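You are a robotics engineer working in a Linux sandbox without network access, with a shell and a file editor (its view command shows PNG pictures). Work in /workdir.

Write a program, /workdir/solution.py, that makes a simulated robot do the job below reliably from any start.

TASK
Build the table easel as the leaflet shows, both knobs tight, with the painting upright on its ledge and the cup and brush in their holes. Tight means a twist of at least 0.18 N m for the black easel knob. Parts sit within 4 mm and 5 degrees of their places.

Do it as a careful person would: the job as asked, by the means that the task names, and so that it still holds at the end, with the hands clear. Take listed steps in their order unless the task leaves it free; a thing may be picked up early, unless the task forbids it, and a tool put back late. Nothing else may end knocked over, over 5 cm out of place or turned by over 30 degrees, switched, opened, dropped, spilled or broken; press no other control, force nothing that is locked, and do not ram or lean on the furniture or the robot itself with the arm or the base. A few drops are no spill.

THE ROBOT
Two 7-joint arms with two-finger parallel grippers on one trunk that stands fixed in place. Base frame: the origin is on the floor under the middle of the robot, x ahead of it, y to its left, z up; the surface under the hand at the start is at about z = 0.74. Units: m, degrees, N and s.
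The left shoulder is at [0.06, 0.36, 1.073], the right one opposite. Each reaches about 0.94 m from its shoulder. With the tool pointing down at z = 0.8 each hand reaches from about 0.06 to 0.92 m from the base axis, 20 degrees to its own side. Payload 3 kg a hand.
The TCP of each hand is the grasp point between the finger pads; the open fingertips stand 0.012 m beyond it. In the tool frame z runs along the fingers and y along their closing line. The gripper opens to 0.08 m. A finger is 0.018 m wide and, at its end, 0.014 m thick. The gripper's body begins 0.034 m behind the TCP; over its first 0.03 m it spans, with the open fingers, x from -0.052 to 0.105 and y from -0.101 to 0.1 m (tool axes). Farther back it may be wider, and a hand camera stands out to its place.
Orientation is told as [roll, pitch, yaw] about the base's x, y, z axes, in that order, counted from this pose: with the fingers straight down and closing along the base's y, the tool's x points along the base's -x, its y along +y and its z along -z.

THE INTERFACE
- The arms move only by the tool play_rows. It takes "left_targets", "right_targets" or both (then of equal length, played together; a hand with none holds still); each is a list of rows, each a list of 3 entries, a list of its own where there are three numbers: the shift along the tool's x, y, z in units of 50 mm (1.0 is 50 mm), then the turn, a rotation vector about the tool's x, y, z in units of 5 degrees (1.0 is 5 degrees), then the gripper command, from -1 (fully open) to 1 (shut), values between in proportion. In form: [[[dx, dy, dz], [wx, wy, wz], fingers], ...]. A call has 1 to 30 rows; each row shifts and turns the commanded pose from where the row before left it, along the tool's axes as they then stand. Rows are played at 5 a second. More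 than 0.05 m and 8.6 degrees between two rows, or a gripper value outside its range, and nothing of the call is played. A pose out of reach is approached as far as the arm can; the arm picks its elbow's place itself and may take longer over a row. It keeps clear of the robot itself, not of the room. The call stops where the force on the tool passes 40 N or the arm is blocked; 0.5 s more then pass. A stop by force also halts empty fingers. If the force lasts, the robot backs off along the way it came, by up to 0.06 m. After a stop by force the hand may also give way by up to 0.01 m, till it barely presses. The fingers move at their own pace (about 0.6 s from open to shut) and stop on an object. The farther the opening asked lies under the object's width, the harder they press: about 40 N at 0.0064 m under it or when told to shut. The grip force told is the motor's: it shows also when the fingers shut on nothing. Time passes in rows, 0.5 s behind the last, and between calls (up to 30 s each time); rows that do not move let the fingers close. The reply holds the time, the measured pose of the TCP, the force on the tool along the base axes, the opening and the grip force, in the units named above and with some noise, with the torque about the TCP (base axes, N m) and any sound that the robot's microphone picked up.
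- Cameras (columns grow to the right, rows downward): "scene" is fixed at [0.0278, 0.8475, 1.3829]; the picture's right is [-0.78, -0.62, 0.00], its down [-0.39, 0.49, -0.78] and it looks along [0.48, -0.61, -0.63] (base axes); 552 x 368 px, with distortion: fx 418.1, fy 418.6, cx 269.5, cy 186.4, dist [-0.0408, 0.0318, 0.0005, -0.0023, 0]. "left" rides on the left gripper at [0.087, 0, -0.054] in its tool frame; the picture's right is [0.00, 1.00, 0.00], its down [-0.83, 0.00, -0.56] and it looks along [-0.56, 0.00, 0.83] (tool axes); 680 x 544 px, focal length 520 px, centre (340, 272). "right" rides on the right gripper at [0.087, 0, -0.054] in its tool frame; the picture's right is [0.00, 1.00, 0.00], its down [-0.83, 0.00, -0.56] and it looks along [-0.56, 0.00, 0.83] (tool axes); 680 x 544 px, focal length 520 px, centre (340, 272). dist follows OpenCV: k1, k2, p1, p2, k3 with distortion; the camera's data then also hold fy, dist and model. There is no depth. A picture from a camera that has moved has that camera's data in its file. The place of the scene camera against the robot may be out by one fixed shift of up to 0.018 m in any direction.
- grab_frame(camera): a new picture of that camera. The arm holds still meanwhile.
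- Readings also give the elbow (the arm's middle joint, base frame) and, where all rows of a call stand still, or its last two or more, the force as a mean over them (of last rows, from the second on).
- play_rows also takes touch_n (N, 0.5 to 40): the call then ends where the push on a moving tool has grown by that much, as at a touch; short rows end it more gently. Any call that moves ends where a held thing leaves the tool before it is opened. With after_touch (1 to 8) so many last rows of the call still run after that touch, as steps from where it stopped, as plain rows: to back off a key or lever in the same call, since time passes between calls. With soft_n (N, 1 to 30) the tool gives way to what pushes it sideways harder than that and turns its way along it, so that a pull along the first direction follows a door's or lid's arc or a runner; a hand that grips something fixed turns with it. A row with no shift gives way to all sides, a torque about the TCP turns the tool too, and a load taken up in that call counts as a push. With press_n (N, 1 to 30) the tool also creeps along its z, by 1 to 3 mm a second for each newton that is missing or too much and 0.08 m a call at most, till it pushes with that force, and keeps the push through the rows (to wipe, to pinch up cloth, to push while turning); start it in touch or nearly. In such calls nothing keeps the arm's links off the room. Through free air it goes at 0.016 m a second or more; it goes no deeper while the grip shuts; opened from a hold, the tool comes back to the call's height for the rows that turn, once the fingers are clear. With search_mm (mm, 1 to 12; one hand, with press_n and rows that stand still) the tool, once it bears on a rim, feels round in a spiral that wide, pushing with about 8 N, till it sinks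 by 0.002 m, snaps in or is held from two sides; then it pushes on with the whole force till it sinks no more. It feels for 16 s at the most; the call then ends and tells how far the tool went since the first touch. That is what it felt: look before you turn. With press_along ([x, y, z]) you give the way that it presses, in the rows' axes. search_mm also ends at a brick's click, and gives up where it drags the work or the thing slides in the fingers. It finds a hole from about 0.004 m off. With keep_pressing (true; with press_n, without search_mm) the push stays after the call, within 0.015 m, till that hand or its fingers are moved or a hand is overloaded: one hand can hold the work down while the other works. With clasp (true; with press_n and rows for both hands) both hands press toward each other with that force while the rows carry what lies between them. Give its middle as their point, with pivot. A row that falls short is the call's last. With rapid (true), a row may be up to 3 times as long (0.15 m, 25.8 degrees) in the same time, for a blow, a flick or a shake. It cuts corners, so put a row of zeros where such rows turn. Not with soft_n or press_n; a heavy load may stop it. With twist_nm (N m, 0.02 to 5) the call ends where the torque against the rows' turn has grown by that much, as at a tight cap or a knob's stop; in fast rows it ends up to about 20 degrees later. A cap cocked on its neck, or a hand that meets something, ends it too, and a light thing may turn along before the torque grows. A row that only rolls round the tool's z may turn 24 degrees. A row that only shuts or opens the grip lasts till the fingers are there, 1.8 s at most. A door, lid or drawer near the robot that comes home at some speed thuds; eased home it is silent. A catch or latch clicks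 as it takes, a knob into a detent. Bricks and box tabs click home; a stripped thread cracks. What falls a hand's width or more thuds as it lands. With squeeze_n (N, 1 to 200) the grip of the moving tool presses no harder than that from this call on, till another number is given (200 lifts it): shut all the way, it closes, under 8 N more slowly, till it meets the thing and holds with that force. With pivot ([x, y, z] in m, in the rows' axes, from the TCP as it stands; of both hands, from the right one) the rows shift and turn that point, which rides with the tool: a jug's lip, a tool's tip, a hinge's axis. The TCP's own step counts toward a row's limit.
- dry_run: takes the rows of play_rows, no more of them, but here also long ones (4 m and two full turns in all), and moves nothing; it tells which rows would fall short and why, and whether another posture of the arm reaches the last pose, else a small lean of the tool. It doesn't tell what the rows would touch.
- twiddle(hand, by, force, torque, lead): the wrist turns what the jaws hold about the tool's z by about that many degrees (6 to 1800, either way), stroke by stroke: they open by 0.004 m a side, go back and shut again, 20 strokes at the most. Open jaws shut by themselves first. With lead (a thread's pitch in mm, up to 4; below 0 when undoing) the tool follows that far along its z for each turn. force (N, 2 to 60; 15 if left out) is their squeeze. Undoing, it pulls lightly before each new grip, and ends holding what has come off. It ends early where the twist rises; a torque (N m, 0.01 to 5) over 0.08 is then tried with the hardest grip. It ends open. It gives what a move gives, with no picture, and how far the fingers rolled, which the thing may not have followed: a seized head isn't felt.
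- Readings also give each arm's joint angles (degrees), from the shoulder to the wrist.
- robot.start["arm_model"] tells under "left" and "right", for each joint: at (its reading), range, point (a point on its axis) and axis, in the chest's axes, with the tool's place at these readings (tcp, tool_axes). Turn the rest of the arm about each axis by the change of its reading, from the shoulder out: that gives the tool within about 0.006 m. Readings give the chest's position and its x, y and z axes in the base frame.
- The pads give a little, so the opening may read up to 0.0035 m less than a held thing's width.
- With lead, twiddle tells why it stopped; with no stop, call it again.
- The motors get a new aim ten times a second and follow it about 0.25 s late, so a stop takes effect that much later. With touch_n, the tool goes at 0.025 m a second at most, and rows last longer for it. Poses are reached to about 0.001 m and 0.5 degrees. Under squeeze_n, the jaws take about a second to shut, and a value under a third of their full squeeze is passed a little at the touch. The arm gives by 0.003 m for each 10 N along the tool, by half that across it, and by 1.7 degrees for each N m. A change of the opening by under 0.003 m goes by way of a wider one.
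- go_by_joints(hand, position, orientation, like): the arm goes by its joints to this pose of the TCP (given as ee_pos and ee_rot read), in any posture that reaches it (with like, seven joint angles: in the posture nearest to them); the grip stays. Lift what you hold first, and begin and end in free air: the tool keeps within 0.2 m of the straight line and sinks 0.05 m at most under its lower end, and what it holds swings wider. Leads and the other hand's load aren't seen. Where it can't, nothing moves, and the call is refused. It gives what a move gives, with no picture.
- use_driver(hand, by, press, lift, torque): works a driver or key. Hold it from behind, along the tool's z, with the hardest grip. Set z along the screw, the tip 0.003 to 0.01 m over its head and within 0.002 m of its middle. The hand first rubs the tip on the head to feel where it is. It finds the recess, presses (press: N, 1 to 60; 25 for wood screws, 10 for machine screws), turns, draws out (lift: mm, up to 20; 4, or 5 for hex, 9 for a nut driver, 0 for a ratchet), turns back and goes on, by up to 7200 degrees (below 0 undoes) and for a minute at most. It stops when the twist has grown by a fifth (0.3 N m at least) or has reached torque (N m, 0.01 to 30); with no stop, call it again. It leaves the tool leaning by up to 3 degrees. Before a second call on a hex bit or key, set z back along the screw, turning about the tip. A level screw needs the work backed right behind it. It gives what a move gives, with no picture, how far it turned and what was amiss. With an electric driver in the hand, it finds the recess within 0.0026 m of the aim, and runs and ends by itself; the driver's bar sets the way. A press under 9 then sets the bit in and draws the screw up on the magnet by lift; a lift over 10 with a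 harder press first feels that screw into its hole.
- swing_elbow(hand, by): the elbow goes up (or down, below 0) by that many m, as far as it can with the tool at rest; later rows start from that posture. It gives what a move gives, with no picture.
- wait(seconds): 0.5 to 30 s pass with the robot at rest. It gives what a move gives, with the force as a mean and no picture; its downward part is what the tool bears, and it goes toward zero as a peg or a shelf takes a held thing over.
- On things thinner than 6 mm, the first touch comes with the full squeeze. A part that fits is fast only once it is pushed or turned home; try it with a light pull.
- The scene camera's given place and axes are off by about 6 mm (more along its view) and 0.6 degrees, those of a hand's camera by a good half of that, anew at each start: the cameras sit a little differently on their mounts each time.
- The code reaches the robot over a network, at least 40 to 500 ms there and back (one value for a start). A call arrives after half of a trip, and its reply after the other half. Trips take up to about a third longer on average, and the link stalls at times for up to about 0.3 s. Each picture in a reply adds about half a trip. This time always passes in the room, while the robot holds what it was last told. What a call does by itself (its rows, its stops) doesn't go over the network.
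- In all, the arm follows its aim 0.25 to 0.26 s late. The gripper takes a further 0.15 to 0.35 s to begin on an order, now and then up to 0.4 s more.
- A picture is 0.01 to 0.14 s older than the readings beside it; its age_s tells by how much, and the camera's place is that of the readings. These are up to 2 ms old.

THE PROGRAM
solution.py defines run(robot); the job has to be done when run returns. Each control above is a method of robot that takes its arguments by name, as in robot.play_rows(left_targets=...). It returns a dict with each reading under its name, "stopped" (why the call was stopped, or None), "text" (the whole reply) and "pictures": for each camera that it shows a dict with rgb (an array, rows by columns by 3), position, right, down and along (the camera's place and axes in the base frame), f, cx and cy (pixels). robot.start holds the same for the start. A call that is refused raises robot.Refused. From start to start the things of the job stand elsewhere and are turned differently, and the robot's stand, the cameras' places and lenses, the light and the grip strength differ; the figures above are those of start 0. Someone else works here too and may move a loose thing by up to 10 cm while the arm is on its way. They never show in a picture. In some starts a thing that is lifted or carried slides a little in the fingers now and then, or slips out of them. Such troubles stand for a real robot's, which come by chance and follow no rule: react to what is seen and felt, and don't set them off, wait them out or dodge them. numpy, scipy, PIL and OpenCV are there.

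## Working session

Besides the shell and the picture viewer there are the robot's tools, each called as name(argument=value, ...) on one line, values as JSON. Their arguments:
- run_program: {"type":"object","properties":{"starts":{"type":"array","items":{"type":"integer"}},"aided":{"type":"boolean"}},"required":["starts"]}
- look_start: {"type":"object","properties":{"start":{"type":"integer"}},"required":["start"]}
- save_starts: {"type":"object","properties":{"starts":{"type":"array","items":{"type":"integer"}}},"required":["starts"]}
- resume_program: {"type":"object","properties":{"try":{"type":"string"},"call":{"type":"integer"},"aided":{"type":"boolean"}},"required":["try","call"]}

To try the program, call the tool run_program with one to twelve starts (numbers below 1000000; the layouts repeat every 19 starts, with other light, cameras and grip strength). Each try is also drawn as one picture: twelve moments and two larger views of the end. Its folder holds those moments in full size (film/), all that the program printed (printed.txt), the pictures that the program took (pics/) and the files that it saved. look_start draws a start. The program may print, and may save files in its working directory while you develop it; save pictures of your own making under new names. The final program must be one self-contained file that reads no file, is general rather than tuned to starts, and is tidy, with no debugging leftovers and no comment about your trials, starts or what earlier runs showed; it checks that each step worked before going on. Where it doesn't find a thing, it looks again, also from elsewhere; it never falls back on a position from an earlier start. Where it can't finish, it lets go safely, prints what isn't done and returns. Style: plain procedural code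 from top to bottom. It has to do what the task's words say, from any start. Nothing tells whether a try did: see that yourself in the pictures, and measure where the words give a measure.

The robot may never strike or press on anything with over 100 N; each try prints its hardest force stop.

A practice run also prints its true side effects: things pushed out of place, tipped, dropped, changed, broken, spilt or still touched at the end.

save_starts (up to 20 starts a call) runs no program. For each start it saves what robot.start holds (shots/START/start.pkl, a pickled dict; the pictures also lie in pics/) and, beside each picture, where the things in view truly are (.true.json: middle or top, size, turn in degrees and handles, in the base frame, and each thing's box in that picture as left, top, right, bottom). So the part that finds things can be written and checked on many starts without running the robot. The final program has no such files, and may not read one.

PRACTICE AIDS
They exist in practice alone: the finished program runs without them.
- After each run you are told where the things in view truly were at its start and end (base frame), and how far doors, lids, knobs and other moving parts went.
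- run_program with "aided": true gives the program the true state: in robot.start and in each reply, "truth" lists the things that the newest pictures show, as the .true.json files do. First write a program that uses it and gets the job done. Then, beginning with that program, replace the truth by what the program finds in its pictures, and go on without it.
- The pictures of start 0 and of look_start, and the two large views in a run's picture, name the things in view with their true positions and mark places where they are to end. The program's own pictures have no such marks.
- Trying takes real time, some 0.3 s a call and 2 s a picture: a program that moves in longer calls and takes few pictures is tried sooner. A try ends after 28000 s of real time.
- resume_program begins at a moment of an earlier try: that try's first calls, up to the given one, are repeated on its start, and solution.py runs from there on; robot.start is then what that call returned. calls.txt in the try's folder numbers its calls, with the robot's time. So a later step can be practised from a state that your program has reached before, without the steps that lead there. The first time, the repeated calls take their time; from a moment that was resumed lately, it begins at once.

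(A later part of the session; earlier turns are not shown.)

```bash
cd /workdir; cat src/80_work.py
```

```text
# ---------------------------------------------------------------- handling the parts

def note_grip(hand, name, pose, grip):
    """Notes that a hand has shut on a part at a pose; the pads set it straight between them."""
    held = inverse(tool(hand)) @ pose
    held = held if gap(held, inverse(grip["tool"]))[1] < 8 else inverse(grip["tool"])
    held = frame(rotation=align((held @ grip["tool"])[:3, 1], Y)) @ held
    state["held"][hand], state["bite"][hand] = (name, shifted(held, -Y * (held @ grip["tool"])[1, 3])), opening(hand)


def holds(hand, grip):
    return -3.5 * MM < opening(hand) - grip["width"] < 2.5 * MM


def pick(hand, name, grip, station):
    """Grips a part and lifts it; where the fingertips have to go near to the ground, they feel for it first."""
    _, planned, width, _ = station
    depths = np.arange(0, 10, 0.25) * MM
    room = finger_room(np.array([shifted(planned, -depth * Z) for depth in depths]), width, bodies_of(parts_now([name])))
    spare = depths[np.r_[room[:-1] < 0, True].argmax()]
    sink = np.clip(spare - MM, 0, grip["sink"])
    at = planned = shifted(planned, -sink * Z)
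    spare -= sink
    set_grip(hand, width)
    travel(hand, shifted(at, 0.04 * Z))
    settle(hand, shifted(at, 0.04 * Z), MM)
    views, others = [look(hand)], parts_now([name])
    pose, quality = refined(kind_of(name), state["poses"][name], views, spread_of(1.5, 1.5), others, True)
    print("    last look %.2f" % quality, (apply(pose, SHAPES[kind_of(name)]["middle"]) - apply(state["poses"][name], SHAPES[kind_of(name)]["middle"])) / MM)  #DBG
    expect(name, quality > 0.4 or shown(parts_named([name]), views, others) < 50)
    if nudge(hand, -0.034 * Z, 0.004, touch_n=5):
        nudge(hand, 0.05 * Z, 0.008)
        expect(name, False)
    if feel(hand, (at[2, 3] - tool(hand)[2, 3] - (spare < 6 * MM) * (spare + 3 * MM)) * Z, 3):
        at = shifted(at, np.clip(tool(hand)[2, 3] + max(spare * (spare < 6 * MM), MM) - at[2, 3], -3 * MM, 3 * MM) * Z)
    for rise in (0, 1.3 * MM, 2.6 * MM):
        settle(hand, shifted(at, rise * Z), 0.8 * MM)
        set_grip(hand, 0)
        print("    pick", name, "width %.1f" % (opening(hand) / MM), p6(inverse(at) @ tool(hand)), "dz %.1f" % ((at - planned)[2, 3] / MM), spare / MM, sink / MM)  #DBG
        if opening(hand) < grip["width"] + 2.5 * MM:
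            break
        set_grip(hand, width)
    if not holds(hand, grip):
        set_grip(hand, width)
        nudge(hand, 0.05 * Z, 0.008)
        expect(name, False)
    note_grip(hand, name, shifted(state["poses"].pop(name), (at - planned)[:3, 3]), grip)
    state["tried"].pop(name, None)
    nudge(hand, 0.04 * Z, 0.008)


def release(hand, name, width, out):
    """Lets the part, which is known by this name from now on, settle between the fingers; then opens them and draws back."""
    state["poses"][name] = tool(hand) @ state["held"].pop(hand)[1]
    set_grip(hand, min(width, opening(hand) + 4.5 * MM))
    set_grip(hand, width)
    nudge(hand, out, 0.01)


def put_down(hand, spot, station):
    name, grip = state["held"][hand]
    at = shifted(nearest_spin(name, spot, station[1] @ grip) @ inverse(grip), station[3] * Z)
    travel(hand, shifted(at, 0.02 * Z))
    settle(hand, shifted(at, 0.02 * Z), MM)
    nudge(hand, -0.014 * Z, 0.004, touch_n=3) or feel(hand, -(0.006 if station[3] else 0.012) * Z, 2, 0.6 * MM)
    print("    put_down", name, p6(inverse(at) @ tool(hand)))  #DBG
    release(hand, name, station[2], 0.05 * Z)
    state["poses"][name] = set_level(name, state["poses"][name])
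    state["poses"][name][2, 3] = spot[2, 3]


def set_aside(hand):
    """Lays the part in a hand down in a free spot."""
    name, grip = state["held"][hand][0], grip_now(hand)
    for attitude in attitudes_of(kind_of(name)):
        options = [(stations(kind_of(name), spot, [grip], bodies_of(parts_now([name])), Z, [0.024])[hand][0], spot) for spot in resting_spots(name, attitude, True)]
        station, spot = min(options, key=lambda option: option[0][0], default=((np.inf,), None))
        if np.isfinite(station[0]):
            return put_down(hand, spot, station)
    nudge(hand, (state["table"] - tool(hand)[2, 3]) * Z, 0.004, touch_n=3)
    release(hand, name, min(0.08, opening(hand) + 0.02), 0.05 * Z)
    state["missing"].add(name)


def hand_over(hand, goal):
    """Passes a slat that is held by its edges to the other hand, which takes it by its faces."""
    name, taker = state["held"][hand][0], other(hand)
    park(taker)
    set_grip(taker, 0.03)
    for giving, grip, side in meetings(hand, goal):
        if reach(hand, giving) and go(taker, drawn_back(load_pose(hand) @ side @ grip["tool"], 0.17), 8):
            break
    else:
        park(taker)
        set_aside(hand)
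        raise RuntimeError("the hands cannot meet")
    fit_load(hand, [look(taker), look(hand)])
    at = load_pose(hand) @ side @ grip["tool"]
    try:
        if not move(taker, drawn_back(at, 0.03), 0.005, touch_n=4):
            settle(taker, drawn_back(at, 0.03), MM)
            if not move(taker, at, 0.003, touch_n=3):
                set_grip(taker, 0)
        status("handed %s" % p6(grip["tool"]), taker)  #DBG
        if not holds(taker, grip):
            raise RuntimeError("the other hand missed the slat")
        note_grip(taker, name, load_pose(hand) @ side, grip)
        del state["held"][hand]
    finally:
        for empty in set(HANDS) - set(state["held"]):
            set_grip(empty, 0.055 if empty == hand else 0.03)
            move(empty, drawn_back(state["aim"][empty], 0.17), 0.015)
    park(hand)


def draw_out(name):
    """Draws a part that no grip reaches into the open, if there is a way."""
    _, hand, at, shift = min(drags(name), key=lambda drag: drag[0], default=[None] * 4)
    if hand:
        print("  drag", hand, p6(at), shift / MM, tz(kind_of(name)))  #DBG
        park(other(hand))
        set_grip(hand, 0)
        travel(hand, shifted(at, 0.03 * Z))
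        settle(hand, shifted(at, 0.03 * Z), MM)
        nudge(hand, -0.024 * Z, 0.004, touch_n=4) or feel(hand, -0.012 * Z, 3)
        state["missing"].add(name)
        state["poses"][name] = shifted(state["poses"][name], shift)
        press(hand, [shifted(state["aim"][hand], shift * max(0, row - 4) / 25) for row in range(30)], -Z, 4, soft_n=10)
        status("dragged %s" % (p6(tool(hand)) - p6(at))[:3], hand)  #DBG
        nudge(hand, 0.04 * Z, 0.008)


def push_base(hand, start, shift):
    """Slides the base with two open fingers, and looks where it has got to."""
    way = unit(shift)
    park(other(hand))
    set_grip(hand, 0.08)
    travel(hand, shifted(start, 0.04 * Z - 0.008 * way))
    settle(hand, shifted(start, 0.04 * Z - 0.008 * way), MM)
    landed = nudge(hand, -0.04 * Z, 0.004, touch_n=5)
    if not landed:
        nudge(hand, shift + 0.008 * way, 0.004, touch_n=28)
        status("pushed", hand)  #DBG
        shift = way * max(0, way @ (tool(hand) - start)[:3, 3])
        state["poses"].update({name: shifted(state["poses"][name], shift) for name in easel_names()})
        nudge(hand, -0.006 * way, 0.003)
    nudge(hand, 0.05 * Z, 0.01)
    expect("base", not landed)
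    look_over_easel()


def nearest_spin(name, pose, now):
    """Of the poses that are the same for a symmetric part, the one nearest to another."""
    count = SPINS.get(kind_of(name), 1)
    angle = yaw_of(pose[:3, :3].T @ now[:3, 0])
    return pose @ frame(rotation=turn(Z, angle if count > 2 else 180 * round(angle / 180) * (count - 1)))


def guide_moves(goal):
    """For each upright that guides a part, the move from its place on the base to where it stands."""
    return [state["poses"][guide] @ inverse(PLACES[guide]["pose"]) for guide in PLACES[goal]["on"]] or [state["poses"]["base"]]


def gate_of(goal):
    """The pose at which a part enters its place, as its guides stand, and the way in."""
    place, moves = PLACES[goal], guide_moves(goal)
    gate = shifted(place["pose"], -place["way"] * place["entry"])
    if len(moves) == 1:
        return moves[0] @ gate, moves[0][:3, :3] @ place["way"]
    ends = [apply(move @ gate, end) for move, end in zip(moves, ENDS)]
    return frame(np.mean(ends, axis=0), turn(Z, yaw_of(ends[1] - ends[0]))), -Z


def mouths_of(goal):
    """The poses from which a part enters. One that spans both uprights goes in aslant, one end after the other;
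    the first end then draws its upright along."""
    (gate, way), moves = gate_of(goal), guide_moves(goal)
    if len(moves) == 1:
        return [gate]
    aslant, nominal = gate @ frame(rotation=turn(Y, -2.4)), shifted(PLACES[goal]["pose"], PLACES[goal]["entry"] * Z)
    shifts = [apply(move @ nominal, end) - apply(aslant, end) for move, end in zip(moves, ENDS)]
    return [shifted(aslant, shift - (kind_of(goal) == "slat") * gate[:3, 0] * (gate[:3, 0] @ shift)) for shift in shifts]


def hold_at(hand, goal, pose, within=0.45 * MM):
    """Brings the part in a hand to a pose close by, minding most the end that goes in first."""
    grip = state["held"][hand][1]
    settle(hand, nearest_spin(goal, pose, load_pose(hand)) @ inverse(grip), within, apply(grip, lead_points(goal)))


def bring(hand, goal, station):
    """Carries the part to just before its place, with a look from above the easel, and measures how it sits in the hand.
    Returns the station, which is another if the part has slid in the fingers."""
    grip, (gate, way) = state["held"][hand][1], gate_of(goal)
    hover = shifted(nearest_spin(goal, gate, station[1] @ grip), state["poses"]["base"][:3, :3] @ PLACES[goal]["hover"])
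    top = max(apply(pose, SHAPES[kind]["corners"])[:, 2].max() for kind, pose in parts_named(easel_names()))
    rise = top + 0.025 - apply(hover, SHAPES[kind_of(goal)]["corners"])[:, 2].min()
    if go(hand, shifted(hover, max(rise, 0.01) * Z) @ inverse(grip)):
        watchful_look(hand)
    travel(hand, hover @ inverse(grip))
    (measure_knob if kind_of(goal) == "knob" else measure_load)(hand, goal)
    park(other(hand))
    distance, angle = gap(inverse(grip), inverse(state["held"][hand][1]))
    if distance > (3.5 if kind_of(goal) == "knob" else 5) * MM or angle > 5:
        station = end_stations(goal, [grip_now(hand)])[hand][0]
        if kind_of(goal) == "knob" or not np.isfinite(station[0]):
            set_aside(hand)
            raise RuntimeError(f"the {kind_of(goal)} has slid in the fingers")
        travel(hand, nearest_spin(goal, hover, load_pose(hand)) @ inverse(state["held"][hand][1]))
    state["placing"] = goal
    return station


KNOB_TWIST, PITCH, STROKE, KNOB_STROKES = 0.35, 1.2 * MM, 270, 7
HEXAGON = circle(1, 6)[[0, 3, 1, 4, 2, 5]]
HOPS = np.vstack([(0, 0), 1.2 * HEXAGON[:, ::-1], 2.2 * HEXAGON, 4.2 * HEXAGON[:2], 3.3 * HEXAGON[:, ::-1]]) * MM
# The ways (degrees, in the base's axes) in which a part may lean to find its hole, and how far (mm) it starts from the hole's edge.
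LEANS = {"upright": (list(itertools.product((7, -7), repeat=2)), 5), "brace": ([(8, 6), (-8, 6)], 3.5),
         "brush": (circle(10, 8), 3), "cup": (circle(6, 8), 4)}


def depth_of(hand, goal):
    gate, way = gate_of(goal)
    return (load_pose(hand)[:3, 3] - gate[:3, 3]) @ way


def draw_together(hand, goal, mouth):
    """The ledge's weight spreads the uprights: the rail, on one stud, pushes them along until they resist.
    Returns the pose at which its other hole is then over the other stud."""
    along = state["poses"]["base"][:3, 0]
    hold_at(hand, goal, shifted(mouth, 2 * MM * Z), 0.8 * MM)
    feel(hand, 0.013 * along, 2)
    status("drawn", hand)  #DBG
    return shifted(mouth, along * ((load_pose(hand) - mouth)[:3, 3] @ along - 2.5 * MM))


def push_home(hand, goal):
    """Pushes a part on with a yielding hand, harder each time; tells whether it has reached its place."""
    for force in (5, 5, 8, 11):
        before = depth_of(hand, goal)
        press(hand, [state["aim"][hand]] * 10, gate_of(goal)[1], force, soft_n=2)
        status("pushed %d" % force, hand)  #DBG
        left = PLACES[goal]["entry"] - depth_of(hand, goal)
        if left < MM or depth_of(hand, goal) < before + MM and not 3.5 * MM < left < PLACES[goal]["entry"] - (8 if kind_of(goal) == "peg" else 4) * MM:
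            break
    return left < 3.5 * MM


def lean_in(hand, goal):
    """Leans the part, slides its lowest corner into the corner of the hole and stands it up; tells whether it went home."""
    (leans, inset), base, grip = LEANS[kind_of(goal)], state["poses"]["base"][:3, :3], state["held"][hand][1]
    gate, lead, options = nearest_spin(goal, gate_of(goal)[0], load_pose(hand)), lead_points(goal), []
    for lean in [base @ (*lean, 0) for lean in leans]:
        corner = lead[(apply(gate, lead) @ lean).argmax()]
        about, slide = frame(apply(gate, corner)), unit(lean) * inset * MM
        start = shifted(about @ frame(rotation=turn(np.cross(Z, lean), 1)) @ inverse(about) @ gate, 2 * MM * Z - slide) @ inverse(grip)
        room = room_along(hand, [shifted(start, by) for by in (0 * Z, 2 * slide - 0.008 * Z)], loaded=False).min()
        options.append((room - 0.002 * tilt_cost(start), start, corner, slide))
    options.sort(key=lambda option: -option[0])
    print("    leans", *["%.1f" % (option[0] / MM) for option in options])  #DBG
    for wider, (_, start, corner, slide) in zip((1, 1.35, 1.7), [option for k, option in enumerate(options) if k == 0 or option[0] > 0] * 3):
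        start, slide = shifted(start, slide - wider * slide), wider * slide
        move(hand, shifted(start, 0.005 * Z + slide / 2), 0.01, 3)
        settle(hand, start, 0.8 * MM, apply(grip, corner[None]))
        feel(hand, -0.008 * Z, 1.5)
        status("touch", hand)  #DBG
        press(hand, line(hand, state["aim"][hand], shifted(state["aim"][hand], 2 * slide), 0.8 * MM), -Z, 2)
        upright = shifted(gate, apply(load_pose(hand), corner) - apply(gate, corner)) @ inverse(grip)
        press(hand, line(hand, state["aim"][hand], upright, 2 * MM, 1.5), -Z, 2, soft_n=2)
        status("stood", hand)  #DBG
        if push_home(hand, goal):
            return True
        nudge(hand, Z * (depth_of(hand, goal) + 0.008), 3 * MM)
    return False


def hop_in(hand, goal):
    """Feels the part into its place, with small hops where it lands on the rim; tells whether it went in."""
    way, inside = gate_of(goal)[1], (7.5 if kind_of(goal) == "peg" else 3) * MM
    across = state["poses"]["base"][:3, :3] @ align(-Z, PLACES[goal]["way"])[:, :2]
    for end, mouth in enumerate(mouths_of(goal)):
        if end and kind_of(goal) == "rail":
            mouth = draw_together(hand, goal, mouth)
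        for hop in HOPS:
            hold_at(hand, goal, shifted(mouth, across @ hop - way * 2 * MM))
            feel(hand, way * (inside + 4.5 * MM), 1.5)
            if kind_of(goal) == "peg" and 4.5 * MM < depth_of(hand, goal) < inside:
                feel(hand, way * 5 * MM, 3)
            status("hop %s" % (hop / MM), hand)  #DBG
            if (load_pose(hand) - mouth)[:3, 3] @ way > inside:
                break
            nudge(hand, -way * 2.5 * MM, 2 * MM)
        else:
            return False
    return True


def slide_home(hand, goal, short):
    """Slides the entered part on, to its place or to short of it, from where it drops; tells whether it got there."""
    gate, way = gate_of(goal)
    left = lambda: PLACES[goal]["entry"] - depth_of(hand, goal)
    if kind_of(goal) == "rail":
        gate = shifted(state["poses"]["base"] @ PLACES[goal]["pose"], -way * PLACES[goal]["entry"])
    for _ in range(3):
        if len(PLACES[goal]["on"]) == 2:
            hold_at(hand, goal, shifted(gate, way * depth_of(hand, goal)), 0.8 * MM)
        if left() > short + 6 * MM:
            nudge(hand, way * (left() - short - 4 * MM), 2.5 * MM, touch_n=4)
            status("slide", hand)  #DBG
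        elif not feel(hand, way * (left() - short + 3 * MM * (short == 0)), 4) or left() < short + 2.5 * MM:
            break
    status("home", hand)  #DBG
    return left() < short + (12 if PLACES[goal]["drop"] else 2.5) * MM and kind_of(goal) != "peg" or short == 0 and push_home(hand, goal)


def press_peg(goal):
    """Pushes a peg home with shut fingertips, since the ledge works it outward when the easel rocks; tells whether it felt home."""
    seat, way = seat_of(goal, state["poses"][goal]), gate_of(goal)[1]
    found = stations("peg", seat, PEG_PUSHES, bodies_of(parts_now([goal])), -way, [0], 0.02)
    options = sorted(((cost, at, hand) for hand in HANDS for cost, at, _, _ in found[hand] if np.isfinite(cost)), key=lambda option: option[0])
    for cost, at, hand in options[:5]:
        print("    press_peg", goal, hand, "%.1f" % cost)  #DBG
        park(other(hand))
        set_grip(hand, 0)
        if reach(hand, shifted(at, -0.022 * way)):
            break
    else:
        return False
    settle(hand, shifted(at, -0.022 * way), MM)
    left = lambda: (at - tool(hand))[:3, 3] @ way
    for force in (3, 5):
        felt = feel(hand, way * (left() + 6 * MM), force)
        status("peg left %.1f" % (left() / MM), hand)  #DBG
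        if left() < 1.5 * MM:
            break
    home = felt and -5 * MM < left() < 3 * MM
    nudge(hand, -way * (0.015 - left()), 0.005)
    true_state(goal)  #DBG
    if home:
        state["poses"][goal] = seat
    return home


def weight_on(hand):
    return -call("wait", seconds=1.0)[hand + "_mean force"][2]


def catch_thread(hand, goal):
    """Sets the knob on its stud and turns it a little; tells whether a light pull shows that the thread has caught."""
    gate, free = gate_of(goal)[0], weight_on(hand)
    for hop in HOPS[:13]:
        hold_at(hand, goal, shifted(gate, 1.3 * tool(hand)[:3, :2] @ hop[::-1] + 3 * MM * Z), 0.6 * MM)
        feel(hand, -7 * MM * Z, 2)
        status("stud %s" % (hop / MM), hand)  #DBG
        press(hand, [spun(hand, -angle) for angle in range(0, 105, 8)], -Z, 3, soft_n=1.5)
        status("turned", hand)  #DBG
        nudge(hand, 3.5 * MM * Z, MM)
        if weight_on(hand) > free + 0.7:
            feel(hand, -5 * MM * Z, 3)
            return True
        nudge(hand, 2 * MM * Z, MM)
        move(hand, spun(hand, 104))
    nudge(hand, 0.008 * Z)
    return False


def rolled(hand, degrees):
    """Poses that roll the tool about its own axis."""
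    count = int(abs(degrees) / 23) + 1
    return [state["aim"][hand] @ frame(rotation=turn(Z, degrees * (k + 1) / count)) for k in range(count)]


def run_down(hand):
    """Runs the caught knob down most of its thread, in long strokes with a light grip."""
    sense = np.sign(arm_chain(hand, joints(hand)[None])[1][0, 6] @ tool(hand)[:3, 2])
    for _ in range(KNOB_STROKES):
        back = rolled(hand, sense * (EASY_POSTURE[6] - joints(hand)[6]) - STROKE / 2)
        if set_grip(hand, 0.036, back + [shifted(back[-1], -PITCH * STROKE / 360 * Z)]) or set_grip(hand, 0.0245, rolled(hand, STROKE)):
            raise RuntimeError("the hand was stopped while it turned the knob")
        status("stroke %s %s" % (joints(hand)[6], tz("knob")), hand)  #DBG
    set_grip(hand, 0.036, rolled(hand, -STROKE / 2))


def tighten(hand, goal):
    """Turns the knob on until a new grip no longer moves it before the twist has risen."""
    for _ in range(8):
        reply = call("twiddle", hand=hand, by=1800, lead=PITCH / MM, torque=KNOB_TWIST, force=40)
        state["aim"][hand] = tool(hand)
        status("twiddle %s %s" % (reply["fingers rolled"], reply["stopped"]), hand)  #DBG
        if "torque asked for" in (reply["stopped"] or "") and abs(reply["fingers rolled"]) < 20:
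            state["tight"].add(goal)
            break
    set_grip(hand, 0.045)
    nudge(hand, 0.03 * Z, 0.01)
    state["poses"][goal] = guide_moves(goal)[0] @ PLACES[goal]["pose"]
    if goal not in state["tight"]:
        raise RuntimeError("the knob does not get tight")


def fit_knob(hand, goal, station):
    bring(hand, goal, station)
    if not catch_thread(hand, goal):
        raise RuntimeError("the knob does not catch on its stud")
    centre = load_pose(hand)[:3, 3]
    release(hand, goal, 0.042, 0 * Z)
    settle(hand, posed(centre + 0.016 * Z, spin_and_lean(tool(hand))[0]), MM)
    checkpoint("caught")  #DBG
    run_down(hand)
    tighten(hand, goal)


def tighten_again(hand, goal):
    """Goes back to a knob that is on its stud, and turns it tight."""
    above = [posed(state["poses"][goal][:3, 3] + 0.046 * Z, spin) for spin in range(0, 360, 30)]
    above = above[arm_room(hand, np.array(above), bodies_of(parts_now()), spine_parked(other(hand)), 0.1).argmax()]
    park(other(hand))
    set_grip(hand, 0.042)
    travel(hand, above)
    settle(hand, above, MM)
    nudge(hand, -0.03 * Z, 0.004, touch_n=3)
    tighten(hand, goal)


def fit_part(hand, goal, station):
    station, way = bring(hand, goal, station), gate_of(goal)[1]
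    if not (lean_in(hand, goal) if kind_of(goal) in LEANS else hop_in(hand, goal) and slide_home(hand, goal, station[3])):
        nudge(hand, -way * max(0, depth_of(hand, goal) + 0.01), 3 * MM)
        raise RuntimeError(f"the {kind_of(goal)} does not go in")
    release(hand, goal, station[2], -way * (depth_of(hand, goal) + 0.012))
    state["poses"][goal] = state["poses"][goal] @ PLACES[goal]["tips"]


def seat_of(goal, near):
    """Where a part belongs as the easel stands, turned like a pose near it."""
    moves, place = guide_moves(goal), PLACES[goal]
    return nearest_spin(goal, (moves[0] if len(moves) == 1 else state["poses"]["base"]) @ place["pose"] @ place["tips"], near)


def misfit(goal, pose):
    """How far (m) and by what angle (degrees) a pose is off a part's seat."""
    seat, middle = seat_of(goal, pose), SHAPES[kind_of(goal)]["middle"]
    return np.linalg.norm(apply(pose, middle) - apply(seat, middle)), gap(pose, seat)[1]


def check_seat(hand, goal):
    """Looks whether a part sits in its place, in doubt with both hands' cameras; if not, it counts as loose again."""
    kind, way, seat = kind_of(goal), gate_of(goal)[1], seat_of(goal, state["poses"][goal])
    short = (seat - state["poses"][goal])[:3, 3] @ way
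    starts = [seat, shifted(state["poses"][goal], way * short)] + [shifted(state["poses"][goal], way * part) for part in np.arange(0, short - 0.003, 0.006)]
    state["poses"][goal], views, quality = starts[1], [], 0.0
    spread = spread_of([1.5, 1.5, 0.5], 0.5) if kind == "knob" else spread_of(1.5, 1.5)
    for eye in (hand, other(hand)):
        park(other(eye))
        fresh = easel_views(eye, goal, goal, seat, 0.8 * MM)
        anchor(fresh, apply(seat, lead_points(goal)).mean(0), goal)
        views += fresh
        if views:
            fits = [(fit([(kind, start)], views, start, spread, parts_now([goal]), play=True), start) for start in starts]
            (move, quality), start = max(fits, key=lambda found: found[0][1] + 0.1 * (misfit(goal, found[0][0] @ found[1])[0] < 5 * MM))
            state["poses"][goal] = move @ start
            distance, angle = misfit(goal, move @ start)
            note_fit(views)  #DBG
            true_state(goal)  #DBG
            print("    seat %.1f mm %.1f deg" % (distance / MM, angle), *["%.2f" % found[0][1] for found in fits], p6(inverse(seat) @ move @ start))  #DBG
            if quality > 0.5 and distance < 5 * MM and angle < 6:
                break
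    else:
        if views and not (kind == "peg" and press_peg(goal)):
            state["poses"][goal + " astray"] = state["poses"].pop(goal)
            expect(goal + " astray", quality > 0.7)
            raise RuntimeError(f"the {kind} does not sit in its place")
    state["poses"][goal][2, 3] = seat[2, 3]
```

```bash
cd /workdir; cat src/60_plan.py
```

```text
# ---------------------------------------------------------------- choosing how to hold a part

def grips(points, width, tilts, closing=Y, approach=-Z, cost=0.0, sink=0):
    """Ways to hold a part: tool poses in its frame, tilted about the closing line, with the camera on either side.
    Sink is how much deeper (mm) the fingers should go where there is room."""
    found = []
    for point, tilt, side in itertools.product(points, tilts, (1, -1)):
        along = turn(closing, tilt) @ approach
        axes = np.column_stack([np.cross(side * closing, along), side * closing, along])
        found.append({"tool": frame_mm(*point, axes), "width": width * MM, "cost": cost, "sink": sink * MM})
    return found


def both_ways(*tilts):
    return sorted({sign * tilt for tilt in tilts for sign in (1, -1)})


def low_grips(point, width, tilts, closing, approach):
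    """Ways to hold a part that has fallen over, with the fingers' lowest corners at a point."""
    heights = 12 * np.cos(np.radians(tilts)) + 9 * np.abs(np.sin(np.radians(tilts)))
    return [grip for tilt, height in zip(tilts, heights) for grip in grips([point - height * approach], width, [tilt], closing, approach, 1.0, 3)]


GRIPS = {
    "upright": [grip for closing, width in ((Y, 24), (X, 20)) for sign in (1, -1) for z, tilts in ((178, (35, 42, 50, 60)), (105, (90,)))
                for out in (0, 4, 8) for grip in grips([z * Z + sign * out * np.cross(closing, Z)], width, sign * np.array(tilts), closing, cost=out / 16)]
    + grips([(0, 0, 190)], 24, [0]) + grips([(0, 0, 190)], 20, [0], X),
    "brace": grips([(0, 14, 24), (0, 20, 19), (0, 26, 17)], 10, both_ways(0, 10, 20, 27, 34, 41, 48, 55, 62), X)
    + grips([(0, 33, 17)], 10, [-24, -29, -34], X, cost=0.2) + grips([(0, 40, 16.5)], 10, [-17, -21, -25], X, cost=0.6)
    + grips([(0, 46, 16)], 10, [-11, -15], X, cost=1.5)
    + [grip for sign in (1, -1) for grip in low_grips((-3.8 * sign, 22.5, 5), 45, -sign * np.array([0, 22, 30, 38, 45]), Y, -sign * X)
       + low_grips((-3.8 * sign, 10, 9.5), 47, [-20, 0, 20], Z, -sign * X)],
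    "peg": [grip for tilt, x, z in ((0, 8.7, -12), (10, 9.6, -14.2), (20, 10, -16.6), (28, 9.9, -18.7), (36, 9.5, -20.8), (45, 8.9, -23.1))
            for grip in grips([(x, 0, z)], 14, [tilt], approach=-X, cost=tilt / 60)] + low_grips((-5.8, 0, -6), 14, [-30, -45], Y, -X),
    "ledge": grips([(0, -43, 26.5)], 6, [0], cost=1.0) + grips([(x, -12.5, 18) for x in both_ways(0, 6, 12, 18)], 67, both_ways(0, 15, 25, 32)),
    "slat": grips([(x, 0, z) for x in both_ways(0, 5, 10, 15) for z in (33, 39)], 6, both_ways(0, 12, 20, 26, 32))
    + [grip for sign in (1, -1) for grip in grips([(sign * x, 0, 36) for x in (50, 57, 64, 71)], 6, sign * np.array([13, 20, 28, 36]), cost=1.0)]
    + [grip for x in both_ways(15, 40, 65) for grip in low_grips((x, -1.8, 19.5), 39, -np.sign(x) * np.array([0, 20, 30, 42]), Z, -Y)]
    + [grip for sign in (1, -1) for x, tilt in ((68, 18), (72, 16), (75, 13.5), (77, 12)) for grip in grips([(sign * x, 0, 38)], 6, [sign * tilt], cost=1.3)],
    "rail": grips([(x, 0, 15) for x in both_ways(0, 20)], 28, both_ways(0, 15)) + grips([(0, 0, 18)], 28, [0], cost=1.0)
    + [grip for sign in (1, -1) for grip in grips([(sign * x, 0, 15.5) for x in (15, 40, 62)], 28, sign * np.array([15, 30, 45]), cost=0.6)]
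    + [grip for x in both_ways(30) for grip in low_grips((x, -2, 6), 12, -np.sign(x) * np.array([0, 30, 45]), Z, -Y)],
    "knob": grips([(0, 0, 15)], 27, [0]) + grips([(0, 0, 18)], 27, [0], cost=0.7) + grips([(0, 0, 17)], 27, both_ways(15, 25, 35, 42, 50, 57), cost=1.0)
    + low_grips((-11.3, 0, 17), 27, [-30, -38, -45], Y, -X) + low_grips((-11.3, 0, -2.2), 27, [38, 45, 60], Y, -X)
    + low_grips((-11.3, 0, 8.7), 27, [0], Y, -X) + low_grips((0, 0, 12), 27, [0], Y, Z),
    "painting": grips([(0, 0, 152), (0, 0, 153.5)], 4, [0]) + grips([(0, 0, 154)], 4, both_ways(15), cost=0.3) + grips([(0, 0, 155)], 4, both_ways(28), cost=0.6),
    "brush": grips([(0, 0, 124)], 8, both_ways(0, 12)) + grips([(0, 0, 100)], 8, both_ways(45, 55), cost=0.5)
    + low_grips((-3, 0, 85), 8, [0, -25, -35, -45], Y, -X) + low_grips((-3, 0, 30), 8, [0, 25], Y, -X) + low_grips((-3, 0, 125), 8, [0, -25], Y, -X),
    "cup": grips([(0, 0, z) for z in (27, 32)], 40, both_ways(0, 10, 20, 30, 40))
    + low_grips((-10, 0, 29), 40, [-35, -45], Y, -X) + low_grips((-10, 0, 5), 40, [35, 45], Y, -X),
}
# Shut fingers with the edge of their tips on a peg's head.
PEG_PUSHES = [grip for tilt in (16, 22, 30, 38, 46, 55) for grip in grips([(-2, 0, -22) - turn(Y, tilt) @ (-12, 0, 9)], 0, [tilt], approach=-X)]
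# Shut fingers with their tips on a point.
PRESSES = low_grips(np.zeros(3), 0, [0, 25, 45], Y, -Z)
RELAY_COST = 2.5
TOP_HEAVY = ("brush", "painting")
# How far above the table a part that is being turned over may be let go, where the leaning hand can get no lower.
DROPS = {"brace": 0.024, "knob": 0.024, "cup": 0.012, "peg": 0.024}
SPINS = {"slat": 2, "rail": 2, "peg": 48, "knob": 24, "brush": 24, "cup": 24}


def usable_grips(kind):
    """The grips at which the part itself leaves the palm free."""
    skin = SHAPES[kind]["skin"]
    return [grip for grip in GRIPS[kind] if min(depth_in(piece, apply(inverse(grip["tool"]), skin)).min() for piece in PALM) > 3 * MM]


def tilt_cost(poses):
    tilt = np.degrees(np.arccos(np.clip(-poses[..., 2, 2], -1, 1)))
    return np.where(tilt < 80, (tilt / 50) ** 2, np.inf)


def lowest_of(pieces, poses):
    return poses[..., 2, 3] + (poses[..., 2, :3] @ np.vstack([piece["corners"] for piece in pieces]).T).min(-1)


def room_cost(room):
    return np.where(room > 0.5 * MM, 3 * (1 - np.minimum(room, 0.012) / 0.012) ** 2, np.inf)


def spins_of(kind, pose):
    """The poses that are the same for a symmetric part."""
    count = SPINS.get(kind, 1)
    return np.array([pose @ frame(rotation=turn(Z, 360 * k / count)) for k in range(count)])


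def stations(kind, pose, choices, bodies, out, gapes, length=0.04, drop=0.0, skew=None):
    """For each hand and grip, the cheapest way to hold a part that is at a pose and to leave along out.
    With a skew (degrees) the fingers close level and that much askew, and turn the part as they shut.

    Gives rows of (cost, tool pose, opening, height above the pose at which the hand has to stop).
    """
    spins = spins_of(kind, pose)
    levels = np.r_[np.arange(0, drop + MM, 0.006), np.arange(drop + 0.02, length + 0.021, 0.03)]
    stops = np.count_nonzero(levels < drop + MM)
    best = {hand: [(np.inf, None, 0, 0)] * len(choices) for hand in HANDS}
    owners, tools, costs = [], [], []
    for index, grip in enumerate(choices):
        poses = spins @ grip["tool"]
        poses = poses[np.isfinite(tilt_cost(poses)) & (lowest_of(PALM, poses) + drop > state["table"])]
        if skew is not None:
            poses = poses[np.abs(poses[:, 2, 1]) < 0.3]
            for one in poses:
                one[:3, :3] = turn(Z, skew) @ align(one[:3, 1], unit(one[:3, 1] * (1, 1, 0))) @ one[:3, :3]
        if len(poses):
            path = np.repeat(poses[:, None], len(levels), 1)
            path[..., :3, 3] += levels[:, None] * out
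            flat = path.reshape(-1, 4, 4)
            widths = [min(grip["width"] + gape, 0.08) for gape in gapes]
            palm = room_cost(palm_room(flat, bodies))
            cost = np.array([palm + room_cost(4 * finger_room(flat, width, bodies, 0.003)) + 0.4 * k for k, width in enumerate(widths)])
            cost = np.maximum.accumulate(cost.reshape(len(widths), len(poses), -1)[..., ::-1], axis=2)[..., ::-1][..., :stops]
            cost = cost + tilt_cost(poses)[:, None] + 60 * levels[:stops] + (levels[:stops] > 0)
            for k in np.nonzero(np.isfinite(cost.min((0, 2))))[0]:
                gape, stop = np.unravel_index(cost[:, k].argmin(), cost[:, k].shape)
                owners.append((index, poses[k], widths[gape], levels[stop]))
                tools.append([path[k, stop], *[shifted(path[k, -1], rise * Z) for rise in (0, 0.09)]])
                costs.append(cost[gape, k, stop])
    for hand in HANDS if owners else ():
        total = costs + room_cost(arm_room(hand, np.vstack(tools), bodies, spine_parked(other(hand))).reshape(-1, 3).min(1))
        for cost, (index, *how) in zip(total, owners):
            if cost < best[hand][index][0]:
                best[hand][index] = (cost, *how)
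    return best


def attitudes_of(kind):
    """The attitudes in which a part stays when it is set down."""
    return [RESTS[kind][0]["rotation"]] * (kind not in TOP_HEAVY) + FALLEN[kind]


def levelled(pose):
    """A part's attitude with its most nearly vertical axis set straight."""
    axis = pose[:3, np.abs(pose[2, :3]).argmax()]
    return align(axis * np.sign(axis[2]), Z) @ pose[:3, :3]


def set_level(name, pose):
    middle = SHAPES[kind_of(name)]["middle"]
    return frame(apply(pose, middle), levelled(pose)) @ frame(-middle)


def ground_heights(name, aside):
    """A map of the heights on which a part could rest; endless where it may not. Aside means well away from the base."""
    heights = np.where(state["top"] > 0, state["table"], np.inf)
    base = state["poses"]["base"]
    for kind, pose in parts_now([name]):
        for piece in SHAPES[kind]["solids"]:
            corners = apply(pose, piece["corners"])
            covered = outline_mask(to_cells(corners), heights.shape) > 0
            heights[covered] = np.maximum(heights[covered], corners[:, 2].max() if kind == "base" or "tray" in kind else np.inf)
    for x, y, radius in HOLES:
        heights[outline_mask(to_cells(apply(base, np.column_stack([circle(radius, 12) + (x, y), np.zeros(12)]) * MM)), heights.shape) > 0] -= 0.01
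    if aside:
        heights[outline_mask(to_cells(apply(base, box(-215, 215, -185, 185, 0, 1)["corners"])), heights.shape) > 0] = np.inf
    return heights


def resting_spots(name, attitude, aside=False):
    """Poses in which a part can be set down for a new grip: on the base, on a tray or on the table."""
    model = SHAPES[kind_of(name)]
    foot = frame(-attitude @ model["middle"] * (1, 1, 0) - (model["corners"] @ attitude[2]).min() * Z, attitude)
    axes = pivot_of(kind_of(name), foot)[:3, :3]
    skin = apply(foot, model["skin"]) @ axes
    sole = skin[skin[:, 2] < 0.5 * MM]
    half = np.maximum(np.abs(sole[:, :2]).max(0), 3 * MM)
    span = [np.linspace(-reach, reach, int(reach / 0.002) + 2) for reach in np.abs(skin[:, :2]).max(0) + 0.008]
    patch = np.array(list(itertools.product(*span, [0])))
    quarters = [(patch[:, :2] * signs > 0.4 * half).all(1) & (np.abs(patch[:, :2]) <= half + 2 * MM).all(1)
                for signs in itertools.product((-1, 1), repeat=2)]
    grid = np.array([(x, y, 0) for x in np.arange(0.32, 0.78, 0.02) for y in np.arange(-0.35, 0.65, 0.02)])
    heights, bodies = ground_heights(name, aside), bodies_of(parts_now([name]))
    yaws = [0] if SPINS.get(kind_of(name), 1) > 2 and abs(attitude[2, 2]) > 0.9 else range(0, 360, 30)
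    levels = []
    for yaw in yaws:
        cells = np.round(to_cells(grid[:, None] + patch @ (turn(Z, yaw) @ axes).T)).astype(int)
        under = heights[cells[..., 1], cells[..., 0]]
        touching = under >= under.max(1, keepdims=True) - 0.5 * MM
        steady = np.all([touching[:, quarter].any(1) for quarter in quarters], axis=0) if half[0] > 0.09 else touching.all(1)
        levels.append(np.where(steady, under.max(1), np.inf))
    levels = np.array(levels).T
    merit = distances(bodies, grid + (state["table"] + 0.13) * Z, 0.12) + 0.04 * np.isfinite(levels).mean(1)
    merit -= 0.2 * np.linalg.norm(grid[:, :2] - (0.45, state["poses"]["base"][1, 3] - 0.05), axis=1)
    columns, rows = np.round(to_cells(grid)).astype(int).T
    merit += np.minimum(CELL * cv2.distanceTransform(state["top"], cv2.DIST_L2, 3)[rows, columns], 0.11)
    chosen, spots = [], []
    for index in np.argsort(-merit):
        if len(spots) < 60 and np.isfinite(levels[index]).any() and all(np.linalg.norm(grid[index] - grid[k]) > 0.07 for k in chosen):
            chosen.append(index)
            spots += [frame(grid[index] + level * Z, turn(Z, yaw)) @ foot for yaw, level in zip(yaws, levels[index]) if np.isfinite(level)]
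    return spots


def end_stations(goal, choices, base=None, parts=None):
    """The stations at a part's place, as things stand or with the base at another pose among other parts."""
    if base is None:
        base, parts = state["poses"]["base"], parts_now([name for name, _ in state["held"].values()])
    place = PLACES[goal]
    return stations(kind_of(goal), base @ place["pose"], choices, bodies_of(parts), -base[:3, :3] @ place["way"], [0.012, 0.007],
                    place["entry"] + 0.02 * (kind_of(goal) == "ledge"), place["drop"])


def grip_now(hand):
    return {"tool": inverse(state["held"][hand][1]), "width": state["bite"][hand] + 0.5 * MM, "cost": 0.0}


def costs_of(found):
    return np.array([[row[0] for row in found[hand]] for hand in HANDS])


def ease_in(kind, choices, attitude):
    """What each grip costs on a part that rests in an attitude on an open table: to set it down so, and to take it up."""
    poses = spins_of(kind, frame(rotation=attitude))[:, None] @ np.array([grip["tool"] for grip in choices])
    palm, tips = [lowest_of(body, poses) - lowest_of(SHAPES[kind]["solids"], frame(rotation=attitude)) for body in (PALM, FINGER[:1])]
    costs = tilt_cost(poses) + 3 * (palm < 6 * MM)
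    return [np.where((palm + drop > 6 * MM) & (tips + drop > 0), costs, np.inf).min(0) for drop in (DROPS.get(kind, 0), 0)]


def costs_to_go(kind, choices, end_costs):
    """For each hand and grip, what it costs from there to the part's place, with as many new grips as it takes."""
    for down, up in [ease_in(kind, choices, attitude) for attitude in attitudes_of(kind)] * 3:
        end_costs = np.minimum(end_costs, down + 3 * RELAY_COST + (up + end_costs).min())
    return end_costs


def hope_of(ease, start_costs, end_costs):
    """The least that a way with one more grip could cost."""
    return RELAY_COST + (start_costs + ease[0]).min() + (end_costs + ease[1]).min()


def relays(name, attitude, choices, starts, end_costs, breadth, aside=False):
    """Ways to set a part down in an attitude, for a new grip, as options of plan."""
    kind, bodies = kind_of(name), bodies_of(parts_now([name]))
    start_costs, ease = costs_of(starts) + [grip["cost"] for grip in choices], ease_in(kind, choices, attitude)
    old, new = [sorted({k for costs in both + row for k in np.argsort(costs)[:breadth] if np.isfinite(costs[k])})
                for both, row in zip((start_costs, end_costs), ease)]
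    drop, options = DROPS.get(kind, 0) * (not np.isfinite(start_costs + ease[1]).any()), []
    for spot in resting_spots(name, attitude, aside) if old and new else []:
        down = stations(kind, spot, [choices[k] for k in old], bodies, Z, [0.024], drop=drop)
        total = start_costs[:, old] + costs_of(down)
        if np.isfinite(total).any():
            onward = costs_of(stations(kind, spot, [choices[k] for k in new], bodies, Z, [0.024])) + end_costs[:, new]
            side, k = np.unravel_index(total.argmin(), total.shape)
            hand = HANDS[side]
            options.append((RELAY_COST + total.min() + onward.min(), name, hand, choices[old[k]], starts[hand][old[k]], down[hand][k], spot))
            if min(option[0] for option in options) < hope_of(ease, start_costs, end_costs) + len(options) / 25 + 0.5:
                break
    return options


def start_stations(name, choices, parts=None):
    return stations(kind_of(name), state["poses"][name], choices, bodies_of(parts or parts_now([name])), Z, [0.024, 0.012])


def cramped_stations(name, choices):
    """Stations for a part that no usual grip reaches: with the fingers less open, closing level, or askew."""
    kind, pose, bodies = kind_of(name), state["poses"][name], bodies_of(parts_now([name]))
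    pose = shifted(pose, Z * np.clip(-distances(bodies, apply(pose, SHAPES[kind]["skin"]), 0.01).min(), 0, 2 * MM))
    for skew, gapes in ((0, [0.024, 0.014, 0.007]), (None, [0.007]), (20, [0.024, 0.014]), (-20, [0.024, 0.014])):
        found = stations(kind, pose, choices, bodies, Z, gapes, skew=skew)
        if np.isfinite(costs_of(found)).any():
            break
    return found


def plan_aside(names):
    """Like plan, for a part that is only to be laid out of the way."""
    name, choices = names[0], usable_grips(kind_of(names[0]))
    options = relays(name, levelled(state["poses"][name]), choices, start_stations(name, choices), np.zeros((2, len(choices))), 8, aside=True)
    return min(options + [(np.inf, name, HANDS[0], None, None, None, None)], key=lambda option: option[0])


def plan(names, goal):
    """Chooses which of the parts to take, with which hand and grip, and whether to set it down on the way.
    A slat that lies flat is taken by its edges and has no station at its place, since it goes to the other hand first.

    Gives the cost, the part, the hand, the grip, the stations at both ends, and the spot to set it down or None.
    """
    kind, choices = kind_of(goal), usable_grips(kind_of(goal))
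    ends = end_stations(goal, choices)
    end_costs = costs_of(ends) + [grip["cost"] if kind != "knob" or grip["tool"][2, 2] < -0.99 else np.inf for grip in choices]
    if kind == "slat":
        end_costs = np.minimum(end_costs, [7 - 40 * abs(grip["tool"][0, 3]) if grip["sink"] else np.inf for grip in choices])
    starts = {name: start_stations(name, choices) for name in names}
    DBG["ends"], DBG["starts"], DBG["choices"] = ends, starts, choices  #DBG
    options = []
    for name in names:
        total = costs_of(starts[name]) + end_costs
        side, k = np.unravel_index(total.argmin(), total.shape)
        options.append((total.min(), name, HANDS[side], choices[k], starts[name][HANDS[side]][k], ends[HANDS[side]][k], None))
    if not any(np.isfinite(costs_of(found)).any() for found in starts.values()):
        starts = {name: cramped_stations(name, choices) for name in names}
    name = min(names, key=lambda name: costs_of(starts[name]).min())
    lying, to_go = levelled(state["poses"][name]), costs_to_go(kind, choices, end_costs)
    hope = lambda attitude: hope_of(ease_in(kind, choices, attitude), costs_of(starts[name]), to_go)
    rounds = [(lying, 5, 0)] if kind not in TOP_HEAVY and hope(lying) < 12 else []
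    for attitude, breadth, fair in rounds + [(attitude, 16, 9) for attitude in sorted(attitudes_of(kind), key=hope)]:
        if min(option[0] for option in options) > max(fair, hope(attitude) + 3 * (fair > 0)):
            options += relays(name, attitude, choices, starts[name], to_go, breadth)
    return min(options, key=lambda option: option[0])


def drawn_back(poses, by):
    return poses @ frame(-by * Z)


def meetings(hand, goal):
    """Ways to pass a slat that a hand holds by its edges: that hand's pose, the other hand's grip,
    and the turn that makes the edge which it takes the top."""
    taker, name, choices = other(hand), state["held"][hand][0], [grip for grip in usable_grips("slat") if not grip["sink"]]
    costs = np.minimum(costs_of(end_stations(goal, choices))[HANDS.index(taker)], 6) + [grip["cost"] for grip in choices]
    offers = list(itertools.product((np.eye(4), frame_mm(0, 0, 39, turn(X, 180))), choices))
    takes = np.array([state["held"][hand][1] @ side @ grip["tool"] for side, grip in offers])
    skin, bodies = np.vstack([PALM_SKIN, finger_points(0.03)]), bodies_of(parts_now([name]))
    room = np.min([distances(hand_bodies(drawn_back(tool(hand), leaving), 0.055), carried(drawn_back(tool(hand) @ takes, coming), skin), 0.04, False).min(1)
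                   for leaving, coming in ((0, 0), (0, 0.04), (0.04, 0))], axis=0)
    costs = np.tile(costs, 2) - 60 * room + 100 * (room < 0.018) + 100 * (np.linalg.norm(takes[:, :3, 3], axis=1) < 0.075)
    spots = list(itertools.product((0.42, 0.5, 0.58), (-0.15, 0, 0.15), state["table"] + np.array([0.16, 0.26, 0.36])))
    for k in [k for k in np.argsort(costs)[:6] if costs[k] < 50]:
        attitude = align(unit(Z + takes[k, :3, 2]), -Z)
        poses = np.array([frame(spot, turn(Z, spin) @ attitude) for spot in spots for spin in range(0, 360, 15)])
        poses = poses[poses[:, 1, 2] * (1 if hand == "left" else -1) < -0.3]
        room = np.min([np.minimum(palm_room(drawn_back(tools, by), bodies), arm_room(arm, drawn_back(tools, by), bodies, spine_parked(other(arm))))
                       for arm, tools in ((hand, poses), (taker, poses @ takes[k])) for by in (0, 0.17)], axis=0)
        best = np.argmax(room - 0.01 * poses[:, 2, 3])
        if room[best] > 3 * MM:
            yield poses[best], *offers[k][::-1]


def free_run(name, bodies, way, most, clear, inset):
    """How far a part can slide along a way, keeping clear of bodies and of the table's edge."""
    model, pose = SHAPES[kind_of(name)], state["poses"][name]
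    skin, inland = apply(pose, model["skin"]), CELL * cv2.distanceTransform(state["top"], cv2.DIST_L2, 3)
    near = np.minimum(distances(bodies, skin, 0.01, False) - MM, clear)
    for length in np.arange(0, most, 0.005):
        columns, rows = np.round(to_cells(apply(pose, 0.8 * model["corners"] + 0.2 * model["middle"]) + length * way)).astype(int).T
        inset = min(inset, inland[rows, columns].min()) if length == 0 else inset
        if (distances(bodies, skin + (length + 0.005) * way, 0.01, False) < near).any() or inland[rows, columns].min() < inset:
            return length
    return most


def drags(name):
    """Ways to draw a low part into the open under shut fingertips: the cost, the hand, its pose on the part, and the shift."""
    kind, pose, bodies = kind_of(name), state["poses"][name], bodies_of(parts_now([name]))
    skin, pivot, choices = apply(pose, SHAPES[kind]["skin"]), pivot_of(kind, pose), usable_grips(kind)
    length = np.ptp(SHAPES[kind]["corners"], axis=0).max()
    spots = [apply(pivot, share * length * X) for share in (0, 0.35, -0.35)[:3 if length > 0.1 else 1]]
    tops = [(*spot[:2], skin[np.linalg.norm((skin - spot)[:, :2], axis=1) < 0.012, 2].max()) for spot in spots]
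    tools = np.array([frame(top, turn(Z, spin)) @ grip["tool"] for top in tops for spin in range(0, 360, 30) for grip in PRESSES])
    effort = lambda poses: room_cost(np.minimum(4 * finger_room(poses, 0, bodies, 0.003), palm_room(poses, bodies)))
    own = tilt_cost(tools) + 40 * np.linalg.norm(tools[:, :2, 3] - pivot[:2, 3], axis=1) + effort(tools) + effort(frame(0.03 * Z) @ tools)
    tools, own = tools[np.argsort(own)[:30]], np.sort(own)[:30]
    for way in [turn(Z, heading) @ pivot[:3, 0] for heading in range(0, 360, 30)] if np.ptp(skin[:, 2]) < 0.037 and np.isfinite(own[0]) else []:
        run = free_run(name, bodies, way, 0.18, 2 * MM, 0.05)
        for shift in [reach * way for reach in {min(run, 0.05), min(run, 0.1), min(run, 0.14), run} if reach > 0.018]:
            later = costs_of(stations(kind, shifted(pose, shift), choices, bodies, Z, [0.024, 0.014], skew=0)).min()
            merit = min(later, 12) - 40 * distances(bodies, (pivot[:3, 3] + shift + 0.06 * Z)[None], 0.1, False)[0] + 10 * np.linalg.norm(shift)
            costs = own + np.max([effort(frame(share * shift) @ tools) for share in np.linspace(0, 1, 8)], axis=0)
            for hand in HANDS:
                path = np.vstack([frame(by) @ tools for by in (0 * Z, shift, 0.09 * Z)])
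                total = costs + room_cost(arm_room(hand, path, bodies, spine_parked(other(hand))).reshape(3, -1).min(0))
                if np.isfinite(total.min()):
                    yield merit + total.min(), hand, tools[total.argmin()], shift


def small_things():
    return [name for name in state["poses"] if kind_of(name) in ("knob", "cup") and name not in state["missing"]]


def built_before(kind, base):
    """The easel on a base, as it stands when the first part of a kind is due."""
    due = itertools.takewhile(lambda goal: kind_of(goal) != kind, PLACES)
    return [("base", base)] + [(kind_of(goal), base @ PLACES[goal]["pose"]) for goal in due]


def crowded(name):
    """Whether the growing easel would make a part much harder to reach than it is now."""
    kind = kind_of(name)
    choices, easel = usable_grips(kind), built_before(kind, state["poses"]["base"])
    left = [part for part in parts_now([name]) if part[0] not in dict(easel)]
    later = costs_of(start_stations(name, choices, parts=left + easel)).min()
    return later > 2.4 and later > costs_of(start_stations(name, choices)).min() + 1


def awkwardness(base):
    """How awkward the steps close to the table, the braces and the pegs, would be with the base at a pose."""
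    parts, total = parts_now(easel_names() + small_things()) + built_before("brace", base), 0.0
    for goal in list(PLACES)[2:6]:
        choices = usable_grips(kind_of(goal))
        cost = (costs_of(end_stations(goal, choices, base, parts)) + [grip["cost"] for grip in choices]).min()
        total += np.clip(cost - 2.5, 0, 10)
        print("%.1f" % cost, end=" ") if DBG.get("verbose") else 0  #DBG
    return total


def pushes():
    """Straight pushes through the base's middle with both fingers on one edge.

    Gives the hand, its pose at the edge, the shift, and the small things that have to make way.
    """
    base, bodies = state["poses"]["base"], bodies_of(parts_now(easel_names() + small_things()))
    riders = bodies_of(parts_named(set(easel_names()) - {"base"}))
    skin = apply(base, SHAPES["base"]["skin"])
    for (side, half), skew in itertools.product(zip((0, 90, 180, 270), (0.118, 0.088) * 2), (0, 10, -10, 19, -19)):
        way = base[:3, :3] @ turn(Z, side + skew) @ X
        length = free_run("base", bodies, way, 0.085, 7 * MM, 4.5 * CELL)
        edge = base[:3, 3] - way * (half + 0.009) / np.cos(np.radians(skew)) + 0.026 * Z
        for reach in sorted({min(length, 0.03), min(length, 0.045), min(length, 0.065), length}) if length > 0.014 else ():
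            options = []
            for hand, spin in itertools.product(HANDS, (0, 180)):
                start = posed(edge, yaw_of(base[:3, 0]) + side + spin)
                poses = np.array([shifted(start, way * along + Z * rise) for along in (-0.008, reach / 2, reach) for rise in (0, 0.06)])
                room = np.min([finger_room(poses, 0.08, bodies) + 4 * MM, palm_room(poses, bodies + riders),
                               arm_room(hand, poses, bodies + riders, spine_parked(other(hand)))])
                options.append((room, hand, start))
            room, hand, start = max(options, key=lambda option: option[0])
            swept = np.vstack([points + share * reach * way for points in (skin, apply(shifted(start, -0.008 * way), finger_points(0.08))) for share in (0, 0.5, 1)])
            if room > 6 * MM:
                yield hand, start, reach * way, [name for name in small_things() if distances(bodies_of(parts_named([name])), swept, 0.01, False).min() < 5 * MM]


def best_push():
    """The push that makes the most room round the base for the least effort, or None if none is needed."""
    base, tall = state["poses"]["base"], bodies_of(parts_now(easel_names()))
    behind = apply(base, np.array([(x, 130, 130) for x in (-150, 150)]) * MM)
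    effort = lambda push: 20 * max(0, np.linalg.norm(push[2]) - 0.045) + 0.7 * len(push[3])
    least, best = awkwardness(base) - 1.2, None
    options = pushes() if least > 0 else []
    for push in sorted(options, key=lambda push: effort(push) - 30 * distances(tall, behind + push[2], 0.1).sum())[:25]:
        cost = effort(push) + (awkwardness(shifted(base, push[2])) if effort(push) < least else 0)
        if cost < least:
            least, best = cost - 0.3, push
    return best
```

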